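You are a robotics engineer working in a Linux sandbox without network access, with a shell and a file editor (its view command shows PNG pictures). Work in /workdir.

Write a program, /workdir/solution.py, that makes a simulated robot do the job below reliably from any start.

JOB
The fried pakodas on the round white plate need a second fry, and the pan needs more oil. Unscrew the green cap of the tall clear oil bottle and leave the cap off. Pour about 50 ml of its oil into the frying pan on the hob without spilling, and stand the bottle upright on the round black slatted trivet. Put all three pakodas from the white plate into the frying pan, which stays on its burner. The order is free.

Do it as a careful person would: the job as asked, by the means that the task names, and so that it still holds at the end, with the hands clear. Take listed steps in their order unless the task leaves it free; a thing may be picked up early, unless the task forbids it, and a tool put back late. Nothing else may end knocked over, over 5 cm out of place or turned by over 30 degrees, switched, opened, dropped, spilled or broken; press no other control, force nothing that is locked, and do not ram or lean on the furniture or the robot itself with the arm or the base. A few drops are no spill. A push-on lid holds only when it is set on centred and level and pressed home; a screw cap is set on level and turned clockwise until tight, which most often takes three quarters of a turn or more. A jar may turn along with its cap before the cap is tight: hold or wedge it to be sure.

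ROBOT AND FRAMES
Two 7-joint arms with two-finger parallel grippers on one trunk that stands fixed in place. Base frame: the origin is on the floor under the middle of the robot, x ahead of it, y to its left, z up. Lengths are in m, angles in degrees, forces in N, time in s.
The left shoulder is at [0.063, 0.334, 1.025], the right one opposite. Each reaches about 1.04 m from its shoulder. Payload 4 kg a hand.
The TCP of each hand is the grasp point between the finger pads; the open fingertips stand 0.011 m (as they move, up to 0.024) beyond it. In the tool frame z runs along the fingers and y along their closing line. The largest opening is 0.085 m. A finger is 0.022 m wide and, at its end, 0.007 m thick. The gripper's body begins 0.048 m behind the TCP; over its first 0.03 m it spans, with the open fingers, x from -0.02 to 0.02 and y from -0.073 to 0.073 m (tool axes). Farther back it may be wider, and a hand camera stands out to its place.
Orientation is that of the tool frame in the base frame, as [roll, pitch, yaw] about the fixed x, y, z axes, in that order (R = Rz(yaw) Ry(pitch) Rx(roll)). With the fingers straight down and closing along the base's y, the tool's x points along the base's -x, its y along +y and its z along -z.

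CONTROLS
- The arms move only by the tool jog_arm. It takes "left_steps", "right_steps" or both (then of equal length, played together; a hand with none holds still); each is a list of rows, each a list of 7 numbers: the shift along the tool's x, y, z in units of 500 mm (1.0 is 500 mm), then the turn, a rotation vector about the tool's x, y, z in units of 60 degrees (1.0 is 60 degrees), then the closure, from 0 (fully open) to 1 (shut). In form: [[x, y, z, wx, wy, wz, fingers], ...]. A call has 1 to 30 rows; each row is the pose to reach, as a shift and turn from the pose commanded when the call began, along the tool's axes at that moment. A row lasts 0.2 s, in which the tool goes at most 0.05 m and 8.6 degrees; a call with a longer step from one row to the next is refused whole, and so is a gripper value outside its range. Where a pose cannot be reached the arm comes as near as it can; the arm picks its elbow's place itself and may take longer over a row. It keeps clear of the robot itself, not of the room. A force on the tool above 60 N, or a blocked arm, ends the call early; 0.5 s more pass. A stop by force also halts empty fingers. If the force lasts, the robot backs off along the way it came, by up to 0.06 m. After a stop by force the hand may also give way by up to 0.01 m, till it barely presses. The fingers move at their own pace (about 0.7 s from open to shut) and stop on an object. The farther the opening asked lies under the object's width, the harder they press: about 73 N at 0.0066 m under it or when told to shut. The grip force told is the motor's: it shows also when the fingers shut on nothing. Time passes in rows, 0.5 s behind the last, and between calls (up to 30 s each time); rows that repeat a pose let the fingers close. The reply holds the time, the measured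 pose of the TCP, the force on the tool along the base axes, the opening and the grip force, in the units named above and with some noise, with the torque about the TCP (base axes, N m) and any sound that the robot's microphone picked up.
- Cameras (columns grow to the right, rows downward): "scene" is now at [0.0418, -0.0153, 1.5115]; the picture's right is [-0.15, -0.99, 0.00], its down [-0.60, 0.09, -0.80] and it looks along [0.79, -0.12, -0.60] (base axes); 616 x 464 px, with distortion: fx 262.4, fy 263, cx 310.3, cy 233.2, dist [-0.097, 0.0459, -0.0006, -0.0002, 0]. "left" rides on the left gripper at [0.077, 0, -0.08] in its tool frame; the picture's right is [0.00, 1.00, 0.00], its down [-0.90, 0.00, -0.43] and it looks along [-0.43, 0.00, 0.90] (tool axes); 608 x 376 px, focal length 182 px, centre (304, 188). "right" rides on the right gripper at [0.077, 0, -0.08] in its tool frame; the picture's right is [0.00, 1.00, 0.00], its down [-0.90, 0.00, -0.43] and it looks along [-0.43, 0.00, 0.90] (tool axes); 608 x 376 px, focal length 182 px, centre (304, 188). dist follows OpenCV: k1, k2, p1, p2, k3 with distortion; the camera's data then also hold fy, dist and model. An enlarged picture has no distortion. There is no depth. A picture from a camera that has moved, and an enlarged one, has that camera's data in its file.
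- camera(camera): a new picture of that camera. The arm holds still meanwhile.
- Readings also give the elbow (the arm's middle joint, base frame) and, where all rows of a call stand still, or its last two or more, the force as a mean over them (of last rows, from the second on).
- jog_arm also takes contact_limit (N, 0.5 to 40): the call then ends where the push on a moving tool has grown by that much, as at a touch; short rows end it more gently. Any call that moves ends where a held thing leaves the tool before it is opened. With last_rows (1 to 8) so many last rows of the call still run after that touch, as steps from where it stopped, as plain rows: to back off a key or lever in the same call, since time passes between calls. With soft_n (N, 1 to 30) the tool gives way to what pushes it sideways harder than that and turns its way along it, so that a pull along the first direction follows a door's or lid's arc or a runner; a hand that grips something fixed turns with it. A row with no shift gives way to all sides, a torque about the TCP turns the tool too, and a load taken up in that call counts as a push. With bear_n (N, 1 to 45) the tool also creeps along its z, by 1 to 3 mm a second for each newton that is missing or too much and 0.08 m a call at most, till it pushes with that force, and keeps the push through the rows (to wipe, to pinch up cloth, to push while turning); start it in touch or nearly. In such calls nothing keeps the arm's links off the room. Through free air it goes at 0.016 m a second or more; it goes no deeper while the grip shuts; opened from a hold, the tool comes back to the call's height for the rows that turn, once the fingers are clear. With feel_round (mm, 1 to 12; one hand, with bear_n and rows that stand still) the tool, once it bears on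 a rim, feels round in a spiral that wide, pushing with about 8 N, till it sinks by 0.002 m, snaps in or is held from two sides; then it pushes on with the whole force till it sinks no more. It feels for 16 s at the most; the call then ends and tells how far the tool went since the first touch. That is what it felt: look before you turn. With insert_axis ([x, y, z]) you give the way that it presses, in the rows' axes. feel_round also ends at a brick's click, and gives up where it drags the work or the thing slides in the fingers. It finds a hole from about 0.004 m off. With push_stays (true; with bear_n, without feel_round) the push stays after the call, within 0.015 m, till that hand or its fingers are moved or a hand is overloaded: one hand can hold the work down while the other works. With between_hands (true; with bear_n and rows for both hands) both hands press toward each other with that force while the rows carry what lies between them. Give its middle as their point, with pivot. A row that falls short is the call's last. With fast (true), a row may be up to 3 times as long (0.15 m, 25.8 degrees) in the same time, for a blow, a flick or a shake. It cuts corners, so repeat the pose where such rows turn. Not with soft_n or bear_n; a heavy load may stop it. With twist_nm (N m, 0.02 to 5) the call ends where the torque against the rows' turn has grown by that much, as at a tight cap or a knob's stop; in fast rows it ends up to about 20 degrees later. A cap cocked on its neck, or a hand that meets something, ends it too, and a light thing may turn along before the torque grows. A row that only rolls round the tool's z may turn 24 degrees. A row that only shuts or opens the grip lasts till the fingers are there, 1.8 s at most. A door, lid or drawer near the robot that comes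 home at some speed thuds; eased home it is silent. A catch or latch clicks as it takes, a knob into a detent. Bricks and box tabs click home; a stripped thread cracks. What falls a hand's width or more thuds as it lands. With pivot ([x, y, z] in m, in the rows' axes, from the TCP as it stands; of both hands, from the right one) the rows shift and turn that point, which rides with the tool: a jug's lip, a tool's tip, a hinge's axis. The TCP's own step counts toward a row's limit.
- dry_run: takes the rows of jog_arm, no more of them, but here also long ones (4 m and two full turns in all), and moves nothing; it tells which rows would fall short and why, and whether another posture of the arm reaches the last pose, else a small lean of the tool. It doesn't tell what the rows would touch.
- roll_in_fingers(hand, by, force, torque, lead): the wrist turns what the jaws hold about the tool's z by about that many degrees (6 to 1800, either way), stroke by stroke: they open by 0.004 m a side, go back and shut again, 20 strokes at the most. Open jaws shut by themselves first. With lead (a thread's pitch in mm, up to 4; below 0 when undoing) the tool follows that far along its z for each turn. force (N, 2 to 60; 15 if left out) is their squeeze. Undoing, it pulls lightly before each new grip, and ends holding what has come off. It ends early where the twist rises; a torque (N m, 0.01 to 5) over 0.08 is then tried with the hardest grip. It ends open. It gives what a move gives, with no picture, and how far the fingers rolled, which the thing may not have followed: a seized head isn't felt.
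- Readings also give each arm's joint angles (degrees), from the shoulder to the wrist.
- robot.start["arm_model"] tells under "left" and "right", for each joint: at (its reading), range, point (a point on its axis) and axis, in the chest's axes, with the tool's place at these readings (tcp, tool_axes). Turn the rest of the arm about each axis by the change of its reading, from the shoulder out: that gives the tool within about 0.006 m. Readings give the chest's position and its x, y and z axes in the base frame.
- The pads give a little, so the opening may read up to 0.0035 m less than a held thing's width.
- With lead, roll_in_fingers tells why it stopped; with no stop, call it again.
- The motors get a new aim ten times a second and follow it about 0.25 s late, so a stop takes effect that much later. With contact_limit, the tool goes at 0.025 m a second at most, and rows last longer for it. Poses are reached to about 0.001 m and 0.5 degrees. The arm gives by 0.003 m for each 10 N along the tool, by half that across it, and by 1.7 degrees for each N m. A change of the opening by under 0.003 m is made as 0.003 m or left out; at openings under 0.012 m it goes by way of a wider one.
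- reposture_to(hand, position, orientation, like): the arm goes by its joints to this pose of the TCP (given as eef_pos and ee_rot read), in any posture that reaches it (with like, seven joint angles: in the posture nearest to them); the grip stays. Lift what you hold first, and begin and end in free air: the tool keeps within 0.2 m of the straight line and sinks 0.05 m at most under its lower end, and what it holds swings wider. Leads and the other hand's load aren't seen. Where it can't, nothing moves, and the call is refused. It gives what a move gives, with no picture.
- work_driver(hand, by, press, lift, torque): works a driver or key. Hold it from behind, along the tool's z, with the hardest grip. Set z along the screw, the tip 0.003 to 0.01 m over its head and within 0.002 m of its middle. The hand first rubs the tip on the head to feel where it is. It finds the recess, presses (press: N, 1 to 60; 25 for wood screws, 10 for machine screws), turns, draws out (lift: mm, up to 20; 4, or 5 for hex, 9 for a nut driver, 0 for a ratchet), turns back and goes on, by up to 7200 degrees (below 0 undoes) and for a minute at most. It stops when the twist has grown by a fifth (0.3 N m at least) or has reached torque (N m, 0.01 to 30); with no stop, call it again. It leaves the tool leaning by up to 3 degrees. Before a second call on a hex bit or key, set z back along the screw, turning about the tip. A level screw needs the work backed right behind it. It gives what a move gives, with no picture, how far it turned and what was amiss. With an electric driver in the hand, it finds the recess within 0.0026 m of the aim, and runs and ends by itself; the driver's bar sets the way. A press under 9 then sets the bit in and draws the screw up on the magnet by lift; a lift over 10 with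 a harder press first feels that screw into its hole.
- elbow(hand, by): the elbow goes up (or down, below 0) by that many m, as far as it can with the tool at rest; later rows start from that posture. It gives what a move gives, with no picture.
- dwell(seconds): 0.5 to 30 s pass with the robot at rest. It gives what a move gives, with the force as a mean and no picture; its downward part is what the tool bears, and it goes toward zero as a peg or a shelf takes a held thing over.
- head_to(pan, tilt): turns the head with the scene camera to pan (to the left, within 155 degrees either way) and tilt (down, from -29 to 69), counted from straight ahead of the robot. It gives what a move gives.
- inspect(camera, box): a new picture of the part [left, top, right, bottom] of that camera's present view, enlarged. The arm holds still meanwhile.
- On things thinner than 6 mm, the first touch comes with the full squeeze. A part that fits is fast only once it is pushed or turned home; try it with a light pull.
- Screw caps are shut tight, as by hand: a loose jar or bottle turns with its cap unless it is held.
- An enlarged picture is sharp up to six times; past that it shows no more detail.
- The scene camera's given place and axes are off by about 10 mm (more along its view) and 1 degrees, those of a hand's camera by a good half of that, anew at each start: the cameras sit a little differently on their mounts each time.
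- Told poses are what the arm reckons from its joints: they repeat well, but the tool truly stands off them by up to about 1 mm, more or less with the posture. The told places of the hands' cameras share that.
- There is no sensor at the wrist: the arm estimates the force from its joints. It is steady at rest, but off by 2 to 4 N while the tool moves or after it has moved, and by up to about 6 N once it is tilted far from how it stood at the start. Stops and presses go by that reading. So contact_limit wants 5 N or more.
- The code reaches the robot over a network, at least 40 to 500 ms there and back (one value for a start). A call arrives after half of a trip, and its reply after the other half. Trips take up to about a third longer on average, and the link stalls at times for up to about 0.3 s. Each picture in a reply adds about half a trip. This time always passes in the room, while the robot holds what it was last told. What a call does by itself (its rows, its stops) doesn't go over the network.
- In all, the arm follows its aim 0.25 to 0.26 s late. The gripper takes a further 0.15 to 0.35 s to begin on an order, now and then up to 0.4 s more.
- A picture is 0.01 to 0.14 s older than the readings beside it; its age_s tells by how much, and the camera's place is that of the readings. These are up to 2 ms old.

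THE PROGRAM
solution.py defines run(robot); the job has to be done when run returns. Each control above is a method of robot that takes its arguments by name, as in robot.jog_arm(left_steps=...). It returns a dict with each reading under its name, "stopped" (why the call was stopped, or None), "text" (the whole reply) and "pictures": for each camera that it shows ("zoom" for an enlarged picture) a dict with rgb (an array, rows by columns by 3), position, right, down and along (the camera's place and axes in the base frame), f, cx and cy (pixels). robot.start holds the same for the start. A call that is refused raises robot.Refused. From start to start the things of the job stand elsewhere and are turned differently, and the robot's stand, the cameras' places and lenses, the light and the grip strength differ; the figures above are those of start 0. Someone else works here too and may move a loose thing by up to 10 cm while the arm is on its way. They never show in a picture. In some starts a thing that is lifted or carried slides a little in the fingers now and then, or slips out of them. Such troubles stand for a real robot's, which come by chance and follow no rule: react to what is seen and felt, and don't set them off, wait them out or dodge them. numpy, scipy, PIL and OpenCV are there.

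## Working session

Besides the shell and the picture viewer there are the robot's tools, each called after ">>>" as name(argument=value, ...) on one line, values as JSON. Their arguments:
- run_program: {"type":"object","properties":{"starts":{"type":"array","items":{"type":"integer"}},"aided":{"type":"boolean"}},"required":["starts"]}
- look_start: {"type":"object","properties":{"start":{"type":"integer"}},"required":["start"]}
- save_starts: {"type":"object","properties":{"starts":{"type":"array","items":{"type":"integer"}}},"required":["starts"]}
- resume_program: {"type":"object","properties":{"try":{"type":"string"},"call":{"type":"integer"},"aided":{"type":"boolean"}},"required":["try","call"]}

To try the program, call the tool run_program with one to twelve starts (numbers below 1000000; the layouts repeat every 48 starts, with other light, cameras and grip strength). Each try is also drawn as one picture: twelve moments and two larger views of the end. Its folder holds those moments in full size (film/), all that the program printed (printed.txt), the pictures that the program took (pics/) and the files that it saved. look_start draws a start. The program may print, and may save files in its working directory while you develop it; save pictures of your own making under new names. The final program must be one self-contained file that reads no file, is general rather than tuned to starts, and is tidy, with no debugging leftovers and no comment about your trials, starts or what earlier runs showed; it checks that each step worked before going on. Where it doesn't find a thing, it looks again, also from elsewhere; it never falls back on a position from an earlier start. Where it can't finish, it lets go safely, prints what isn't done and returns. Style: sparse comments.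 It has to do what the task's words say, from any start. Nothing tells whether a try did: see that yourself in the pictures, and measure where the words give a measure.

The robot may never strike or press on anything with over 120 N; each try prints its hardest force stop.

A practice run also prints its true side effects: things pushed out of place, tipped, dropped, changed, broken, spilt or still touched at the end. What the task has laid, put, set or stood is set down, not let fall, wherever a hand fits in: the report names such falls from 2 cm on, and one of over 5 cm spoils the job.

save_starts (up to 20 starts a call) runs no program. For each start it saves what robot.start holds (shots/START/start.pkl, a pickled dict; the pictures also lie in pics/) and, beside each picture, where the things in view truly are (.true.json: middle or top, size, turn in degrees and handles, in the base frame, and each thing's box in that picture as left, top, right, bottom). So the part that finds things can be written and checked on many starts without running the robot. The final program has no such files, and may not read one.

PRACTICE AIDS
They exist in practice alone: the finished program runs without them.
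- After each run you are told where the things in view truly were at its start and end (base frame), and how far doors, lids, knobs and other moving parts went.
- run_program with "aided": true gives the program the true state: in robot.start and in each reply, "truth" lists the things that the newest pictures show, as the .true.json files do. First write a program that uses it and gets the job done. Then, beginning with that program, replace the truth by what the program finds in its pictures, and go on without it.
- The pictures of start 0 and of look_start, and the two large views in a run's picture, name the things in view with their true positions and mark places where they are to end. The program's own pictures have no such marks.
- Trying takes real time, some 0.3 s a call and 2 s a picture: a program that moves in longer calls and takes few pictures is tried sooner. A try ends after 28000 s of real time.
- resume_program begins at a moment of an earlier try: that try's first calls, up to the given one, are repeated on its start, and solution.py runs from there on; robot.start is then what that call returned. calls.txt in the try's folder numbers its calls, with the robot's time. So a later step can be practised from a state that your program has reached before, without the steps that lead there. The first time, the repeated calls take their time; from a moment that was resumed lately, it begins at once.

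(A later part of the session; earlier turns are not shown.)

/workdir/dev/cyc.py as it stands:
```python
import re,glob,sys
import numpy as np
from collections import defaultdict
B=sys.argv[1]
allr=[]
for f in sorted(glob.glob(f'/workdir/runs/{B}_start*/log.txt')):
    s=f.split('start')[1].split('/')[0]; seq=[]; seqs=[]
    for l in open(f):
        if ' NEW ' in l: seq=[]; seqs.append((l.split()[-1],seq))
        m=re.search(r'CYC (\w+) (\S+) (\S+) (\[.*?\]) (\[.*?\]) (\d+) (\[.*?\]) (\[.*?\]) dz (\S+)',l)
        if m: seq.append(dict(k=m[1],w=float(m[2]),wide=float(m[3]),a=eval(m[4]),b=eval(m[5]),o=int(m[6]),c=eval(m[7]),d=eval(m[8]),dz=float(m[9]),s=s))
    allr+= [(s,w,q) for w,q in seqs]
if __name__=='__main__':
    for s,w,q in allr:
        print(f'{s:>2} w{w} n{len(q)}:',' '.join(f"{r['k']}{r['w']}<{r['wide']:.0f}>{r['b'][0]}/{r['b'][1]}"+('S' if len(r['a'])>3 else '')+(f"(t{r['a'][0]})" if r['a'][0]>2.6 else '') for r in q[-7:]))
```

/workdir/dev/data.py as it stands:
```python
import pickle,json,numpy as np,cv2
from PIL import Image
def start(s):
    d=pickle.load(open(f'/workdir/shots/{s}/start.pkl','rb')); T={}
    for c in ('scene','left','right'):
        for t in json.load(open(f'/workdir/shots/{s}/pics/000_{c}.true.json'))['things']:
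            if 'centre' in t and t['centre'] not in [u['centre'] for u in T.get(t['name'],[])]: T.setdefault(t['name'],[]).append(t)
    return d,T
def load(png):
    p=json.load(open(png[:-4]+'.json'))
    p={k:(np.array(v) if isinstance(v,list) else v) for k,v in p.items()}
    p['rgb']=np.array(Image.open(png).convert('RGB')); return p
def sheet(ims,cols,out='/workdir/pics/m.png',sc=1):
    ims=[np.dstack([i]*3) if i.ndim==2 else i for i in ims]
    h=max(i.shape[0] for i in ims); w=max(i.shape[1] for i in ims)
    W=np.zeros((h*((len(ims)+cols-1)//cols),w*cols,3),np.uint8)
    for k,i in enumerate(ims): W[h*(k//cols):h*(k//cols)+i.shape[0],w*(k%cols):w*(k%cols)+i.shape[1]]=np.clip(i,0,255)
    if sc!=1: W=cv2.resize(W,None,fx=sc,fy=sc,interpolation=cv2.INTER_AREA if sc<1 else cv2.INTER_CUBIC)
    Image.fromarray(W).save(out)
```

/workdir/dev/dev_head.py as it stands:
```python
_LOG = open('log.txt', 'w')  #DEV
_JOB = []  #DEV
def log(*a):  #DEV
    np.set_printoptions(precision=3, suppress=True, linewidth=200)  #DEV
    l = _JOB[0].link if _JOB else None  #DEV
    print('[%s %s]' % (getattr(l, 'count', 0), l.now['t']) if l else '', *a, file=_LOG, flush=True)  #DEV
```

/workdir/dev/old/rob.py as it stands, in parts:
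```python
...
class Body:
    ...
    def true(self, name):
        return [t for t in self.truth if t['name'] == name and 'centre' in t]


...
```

```bash
cd /workdir/dev; python3 - <<'E'
import sys; sys.argv=['x','022']
from cyc import *
for s,w,q in allr:
    if s=='1': print(' | '.join(f"{r['w']} {r['a'][0]}s {r['a'][1]}/{r['a'][2]}>{r['b'][0]}/{r['b'][1]}" for r in q))
q=[r for s,w,q in allr if s=='43' for r in q]
for k in 'AB': print(k,' '.join(f"{r['w']}:{r['a'][0]}" for r in sorted(q,key=lambda r:r['w']) if r['k']==k))
print([r['c'][0] for r in q])
E
ls ../runs/022_start1/pics | sed -n '20,26p'; cat ../runs/022_start1/pics/$(ls ../runs/022_start1/pics | grep json | sed -n '30p') | head -c 900
```

```text
25.7 1.6s 28.1/8.3>28.1/8.7 | 26.4 1.1s 28.3/7.6>28.3/7.7 | 26.5 1.2s 28.3/7.6>28.3/7.1 | 27.2 1.1s 28.3/6.2>28.3/6.5 | 26.7 1.1s 28.3/6.6>28.3/6.3 | 26.6 1.4s 28.3/6.5>28.3/6.6 | 26.5 1.2s 28.3/6.9>28.3/7.0 | 26.3 2.0s 28.1/6.1>28.3/6.7 | 26.9 1.3s 28.3/6.9>28.3/6.7 | 26.3 1.2s 28.9/6.6>28.9/6.7 | 26.9 1.1s 28.9/7.5>28.9/7.3 | 27.2 1.0s 28.9/5.9>28.9/6.4 | 27.6 1.1s 28.9/4.8>28.9/5.0 | 27.3 1.3s 28.9/5.7>28.9/6.0 | 27.6 1.5s 28.9/3.5>28.9/3.7 | 26.6 1.9s 28.3/6.6>28.1/6.3 | 26.5 1.2s 28.1/6.2>28.1/5.3 | 27.0 1.2s 28.9/4.1>28.9/4.1 | 26.6 1.8s 28.1/6.3>28.1/5.7 | 26.2 1.4s 28.3/7.1>28.3/6.9 | 26.4 1.2s 28.3/6.2>28.3/5.8 | 26.5 1.1s 28.3/5.9>28.3/5.4 | 26.6 1.1s 28.3/6.3>28.3/5.7 | 26.2 1.2s 28.3/6.2>28.3/5.7 | 26.4 1.0s 28.3/5.6>28.3/5.9 | 27.0 1.1s 28.3/5.8>28.3/5.9 | 27.1 1.1s 28.3/6.1>28.3/5.7 | 26.9 1.2s 28.3/6.2>28.3/6.1 | 27.1 2.0s 26.8/1.0>26.8/0.1 | 24.6 1.2s 25.2/0.9>25.2/1.4 | 22.8 1.2s 24.4/4.3>24.4/4.5 | 22.7 1.1s 24.4/5.2>24.4/4.7
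A 32.6:1.2 32.6:1.3 32.7:1.3 32.7:1.3 32.8:1.2 32.8:1.3 32.9:1.2 32.9:1.3 32.9:1.4 33.0:1.1 33.1:1.3 33.3:1.1 33.3:1.1 33.4:1.1 33.5:1.5 33.5:1.2 33.6:1.1 33.6:1.3 33.6:1.1 33.6:1.1 33.7:1.2 33.8:1.3 33.9:1.1 33.9:1.3 33.9:2.3 34.3:1.2 34.4:1.3 34.4:1.3 34.4:1.3 34.5:1.2 34.5:1.3 34.5:1.3 34.7:1.3 34.7:1.2 34.7:2.2 34.9:1.0 35.0:1.2 35.1:1.2 35.1:1.3 35.1:1.2 35.2:1.3 35.2:1.3 35.2:1.3
B 32.5:1.8 32.6:1.9 32.7:1.9 32.7:1.7 32.8:1.9 32.8:1.8 32.8:2.0 32.8:1.9 32.9:2.0 32.9:1.9 32.9:1.8 33.0:1.9 33.0:1.9 33.1:1.7 33.1:1.8 33.1:1.8 33.3:1.9 33.4:1.8 33.4:1.9 33.4:1.9 33.4:1.8 33.4:1.8 33.4:1.7 33.5:1.9 33.6:1.8 33.6:2.3 33.7:1.9 33.8:1.9 33.9:1.8 34.0:2.4 34.0:2.1 34.0:1.7 34.2:1.8 34.3:2.6 34.3:2.1 34.6:1.9 34.7:1.8 34.7:1.9 34.7:1.7 34.7:2.1 34.8:1.9 34.8:1.9 34.9:1.7 34.9:1.7 35.1:1.9 35.1:1.9 35.1:1.7 35.1:1.9 35.2:1.9
[2.2, 1.3, 1.3, 1.1, 1.3, 1.3, 1.3, 1.1, 1.3, 1.2, 1.2, 1.4, 1.3, 1.3, 1.3, 1.3, 1.1, 1.3, 1.2, 1.2, 1.3, 1.1, 1.3, 1.3, 1.3, 1.3, 1.3, 1.2, 1.2, 1.2, 1.2, 1.3, 1.3, 1.3, 1.1, 1.3, 1.3, 1.3, 1.2, 1.2, 1.2, 1.3, 1.3, 1.3, 1.1, 1.3, 1.5, 1.3, 1.3, 1.3, 1.3, 1.3, 1.3, 1.3, 1.1, 1.3, 1.0, 1.2, 1.2, 1.3, 1.3, 1.3, 1.3, 1.3, 1.1, 1.3, 1.2, 1.2, 1.2, 1.2, 1.3, 1.1, 1.3, 1.1, 1.3, 1.1, 1.3, 1.2, 1.2, 1.2, 1.2, 1.4, 1.1, 1.3, 1.3, 1.1, 1.3, 1.5, 1.3, 1.3, 1.1, 1.3]
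018_left.png
021_left.json
021_left.png
023_left.json
023_left.png
026_left.json
026_left.png
{"position": [0.5637, 0.1529, 0.9807], "right": [-0.9856, -0.169, 0.0011], "down": [-0.1522, 0.89, 0.4297], "along": [-0.0736, 0.4234, -0.903], "f": 181.5, "cx": 304.0, "cy": 188.0, "age_s": 0.022}
```

```bash
cd /workdir; python3 - <<'E'
import json,glob
f=sorted(glob.glob('shots/1/*/*left*.true.json')+glob.glob('shots/1/*left*.true.json'))
print(f)
d=json.load(open(f[0]))
d=d if isinstance(d,list) else d.get('things',d)
for t in d:
    if 'pakoda' in str(t.get('name')): print(t)
E
sed -n '/^def find_pakodas/,/^def [a-z_]*(/p' dev/b_see.py; sed -n '/^def breadth/,/^$/p' dev/b_see.py; cat dev/lib.py; ls runs/021_start1/pics | head -30 | tr '\n' ' '
```

```text
['shots/1/pics/000_left.true.json']
{'name': 'pakoda', 'centre': [0.485, 0.27, 0.889], 'size': [0.037, 0.032, 0.025], 'yaw': -90.0, 'tilt': 0, 'foot_top_z': [0.876, 0.901], 'box': [344, 183, 357, 194]}
{'name': 'pakoda', 'centre': [0.485, 0.19, 0.888], 'size': [0.038, 0.033, 0.023], 'yaw': -90.0, 'tilt': 0, 'foot_top_z': [0.876, 0.9], 'box': [315, 182, 329, 195]}
{'name': 'pakoda', 'centre': [0.55, 0.23, 0.889], 'size': [0.036, 0.031, 0.025], 'yaw': -90.0, 'tilt': 0, 'foot_top_z': [0.876, 0.901], 'box': [328, 203, 341, 214]}
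def find_pakodas(pic, z, area):
    """The middle and outline of each golden lump of a pakoda's size, taken to lie at height z."""
    plan = Plan(pic, z, area, 0.001)
    gold = (yellowness(cv2.GaussianBlur(plan.rgb, (0, 0), 1.2)) > 0.09) & (plan.grey > 70)
    gold = morph(morph(gold, cv2.MORPH_CLOSE, 7), cv2.MORPH_OPEN, 13)
    nearest_core = cv2.distanceTransformWithLabels(1 - morph(gold, cv2.MORPH_ERODE, 25), cv2.DIST_L2, 3)[1]
    found = []
    for outline, filled in blobs(gold & (morph(nearest_core, cv2.MORPH_GRADIENT, 3) == 0)):
        outline = outline[:, ::-1] - 0.5
        widths = [breadth(outline, yaw) for yaw in range(0, 180, 15)]
        if 20 < min(widths) and max(widths) < 60 and filled > 0.55 * min(widths) * max(widths):
            origin = plan.points[0, 0]
            found.append((origin + np.r_[middle(outline)[0], 0] * plan.cell, origin[:2] + outline * plan.cell))
    return found


def bare_worktop(pics, bottle, trivet):
def breadth(outline, yaw):
    return np.ptp(outline @ heading(yaw)[:2])

import os
os.chdir('/tmp')
exec(open('/workdir/dev/a_geo.py').read()+open('/workdir/dev/dev_head.py').read()+open('/workdir/dev/b_see.py').read())
def log(*a): print(*a)
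from data import *
import glob
np.set_printoptions(precision=3,suppress=True,linewidth=200)
000_left.json 000_left.png 000_right.json 000_right.png 000_scene.json 000_scene.png 002_left.json 002_left.png 005_left.json 005_left.png 007_left.json 007_left.png 010_left.json 010_left.png 013_left.json 013_left.png 015_left.json 015_left.png 018_left.json 018_left.png 021_left.json 021_left.png 023_left.json 023_left.png 026_left.json 026_left.png 067_left.json 067_left.png 070_left.json 070_left.png 
```

```bash
cd /workdir/dev; ls -la; wc -l a_geo.py b_see.py c_arm.py d_job.py; cat mk.sh; cat dev_head.py; cat a_geo.py
```

```text
total 152
drwxr-xr-x 3 agent agent  4096 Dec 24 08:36 .
drwxr-xr-x 8 agent agent  4096 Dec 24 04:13 ..
-rw-r--r-- 1 agent agent  4346 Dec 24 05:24 a_geo.py
-rw-r--r-- 1 agent agent 13626 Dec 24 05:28 b_see.py
-rw-r--r-- 1 agent agent  6959 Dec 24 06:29 c_arm.py
-rw-r--r-- 1 agent agent   850 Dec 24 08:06 cyc.py
-rw-r--r-- 1 agent agent 23385 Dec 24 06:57 d_job.py
-rw-r--r-- 1 agent agent  1109 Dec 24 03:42 data.py
-rw-r--r-- 1 agent agent   293 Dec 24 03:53 dev_head.py
-rw-r--r-- 1 agent agent   628 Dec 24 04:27 e10.py
-rw-r--r-- 1 agent agent  2300 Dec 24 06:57 e11.py
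-rw-r--r-- 1 agent agent  2040 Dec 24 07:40 e12.py
-rw-r--r-- 1 agent agent  5377 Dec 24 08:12 e13.py
-rw-r--r-- 1 agent agent  2558 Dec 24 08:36 e14.py
-rw-r--r-- 1 agent agent   644 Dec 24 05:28 e9.py
-rw-r--r-- 1 agent agent   539 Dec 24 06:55 griplog.sh
-rw-r--r-- 1 agent agent   262 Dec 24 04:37 lib.py
-rwxr-xr-x 1 agent agent   141 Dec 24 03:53 mk.sh
-rw-r--r-- 1 agent agent  9882 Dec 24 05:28 mock.py
drwxr-xr-x 2 agent agent  4096 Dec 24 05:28 old
-rw-r--r-- 1 agent agent   996 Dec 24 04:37 t5.py
-rw-r--r-- 1 agent agent   297 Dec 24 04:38 t6.py
-rw-r--r-- 1 agent agent   343 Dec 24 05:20 t7.py
-rw-r--r-- 1 agent agent  1913 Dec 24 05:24 t8.py
-rw-r--r-- 1 agent agent   323 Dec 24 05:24 t9.py
  126 a_geo.py
  292 b_see.py
  152 c_arm.py
  469 d_job.py
 1039 total
#!/bin/bash
cd /workdir/dev; cat a_geo.py dev_head.py b_see.py c_arm.py d_job.py "$@" > ../solution.py; python3 -m py_compile ../solution.py
_LOG = open('log.txt', 'w')  #DEV
_JOB = []  #DEV
def log(*a):  #DEV
    np.set_printoptions(precision=3, suppress=True, linewidth=200)  #DEV
    l = _JOB[0].link if _JOB else None  #DEV
    print('[%s %s]' % (getattr(l, 'count', 0), l.now['t']) if l else '', *a, file=_LOG, flush=True)  #DEV
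"""Put three pakodas in the pan, uncap the oil bottle, pour 50 ml and stand the bottle on the trivet.

The left hand moves the pakodas and holds the bottle; the right hand works the cap and watches.
"""
from itertools import product

import cv2
import numpy as np
from scipy.optimize import least_squares, minimize
from scipy.spatial.transform import Rotation as Rot

UP = np.array([0.0, 0.0, 1.0])
OPEN = 0.085

# Heights and sizes (m)
COUNTER = 0.87
GRATE = COUNTER + 0.046
BOTTLE_HEIGHT, BOTTLE_HALF, MOUTH_RADIUS, LABEL_TOP = 0.273, 0.0395, 0.0135, 0.136
CAP_TOP, CAP_HEIGHT, CAP_RADIUS = 0.276, 0.018, 0.0183
TRIVET_TOP, TRIVET_RADIUS, SLAT_PITCH = COUNTER + 0.018, 0.09, 0.0205
PLATE_RIM, PLATE_FLOOR, PLATE_RADIUS = COUNTER + 0.02, COUNTER + 0.006, 0.1
PAN_RIM, PAN_FLOOR, PAN_RADIUS = COUNTER + 0.091, COUNTER + 0.05, 0.101
PAKODA_HALF = 0.0125

# Where to search: x from, x to, y from, y to
WORKTOP = (0.2, 0.8, -0.8, 0.55)
HOB = (0.6, 1.1, -0.4, 0.3)


class Unfinished(Exception):
    pass


# ---------------------------------------------------------------- geometry

def unit(v):
    v = np.asarray(v, float)
    return v / np.linalg.norm(v, axis=-1, keepdims=True)


def turn(axis, deg):
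    x, y, z = axis / np.linalg.norm(axis)
    k = np.array([[0, -z, y], [z, 0, -x], [-y, x, 0]])
    a = np.radians(deg)
    return np.eye(3) + np.sin(a) * k + (1 - np.cos(a)) * k @ k


def heading(deg):
    return np.array([np.cos(np.radians(deg)), np.sin(np.radians(deg)), 0.0])


def bearing(v):
    return np.degrees(np.arctan2(v[1], v[0]))


def wrap(deg, period=360):
    return (deg + period / 2) % period - period / 2


def at_height(p, z):
    return np.array([p[0], p[1], z])


def apart(a, b):
    return np.linalg.norm((np.asarray(a) - b)[..., :2], axis=-1)


def around(p, half):
    return p[0] - half, p[0] + half, p[1] - half, p[1] + half


def tool_axes(yaw, pitch, roll=0.0):
    """Fingers toward yaw and pitch degrees below level; at roll 0 the camera is on the upper side."""
    z = heading(yaw) * np.cos(np.radians(pitch)) - UP * np.sin(np.radians(pitch))
    y = heading(yaw - 90)
    return np.column_stack([np.cross(y, z), y, z]) @ turn(UP, roll)


def fingertip(width):
    """How far the fingertips stand beyond the TCP at this opening."""
    return np.sqrt(0.057 ** 2 - (width / 2 - 0.005) ** 2) - 0.033


class Chain:
    def __init__(self, model, chest, chest_axes):
        axes = np.array(chest_axes, float).T
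        self.at = np.array(model['at'], float)
        low, high = np.array(model['range'], float).T
        self.low, self.high = low + [6, 6, 6, 22, 6, 4, 6], high - [6, 6, 6, 5, 6, 4, 6]
        self.point = np.array(model['point']) @ axes.T + chest
        self.axis = np.array(model['axis']) @ axes.T
        self.tcp = axes @ model['tcp'] + chest
        self.axes = axes @ np.array(model['tool_axes']).T
        self.shoulder = self.point[1]

    def forward(self, q):
        R, t, points, axes = np.eye(3), np.zeros(3), [], []
        for p, a, change in zip(self.point, self.axis, q - self.at):
            points.append(R @ p + t)
            axes.append(R @ a)
            step = turn(a, change)
            t = t + R @ (p - step @ p)
            R = R @ step
        return R @ self.tcp + t, R @ self.axes, np.array(points), np.array(axes)

    def posture(self, pos, R):
        """Joint angles for this pose with the elbow up and a margin to every limit, or None."""
        wrist = pos - R[:, 2] * np.linalg.norm(self.tcp - self.point[5]) - self.shoulder
        if not 0.25 < np.linalg.norm(wrist) < 0.73:
            return None
        steep = R[2, 2] < -0.5
        q = np.array([bearing(wrist) * self.axis[0, 2], 30, 0, 90, 0, 70 if steep else -60, 0])
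        for i in range(70):
            p, Q, points, axes = self.forward(q)
            miss = np.r_[pos - p, 0.3 * Rot.from_matrix(R @ Q.T).as_rotvec()]
            if i > 20 and np.linalg.norm(miss) < 5e-4:
                return q
            J = np.vstack([np.cross(axes, p - points).T, 0.3 * axes.T])
            inverse = J.T @ np.linalg.inv(J @ J.T + 1e-4 * np.eye(6))
            step = np.degrees(inverse @ miss)
            if i < 20:
                step -= 0.4 * q[2] * (np.eye(7) - inverse @ J)[:, 2]
            q = np.clip(q + step / max(1, np.abs(step).max() / 20), self.low, self.high)
        return None
```

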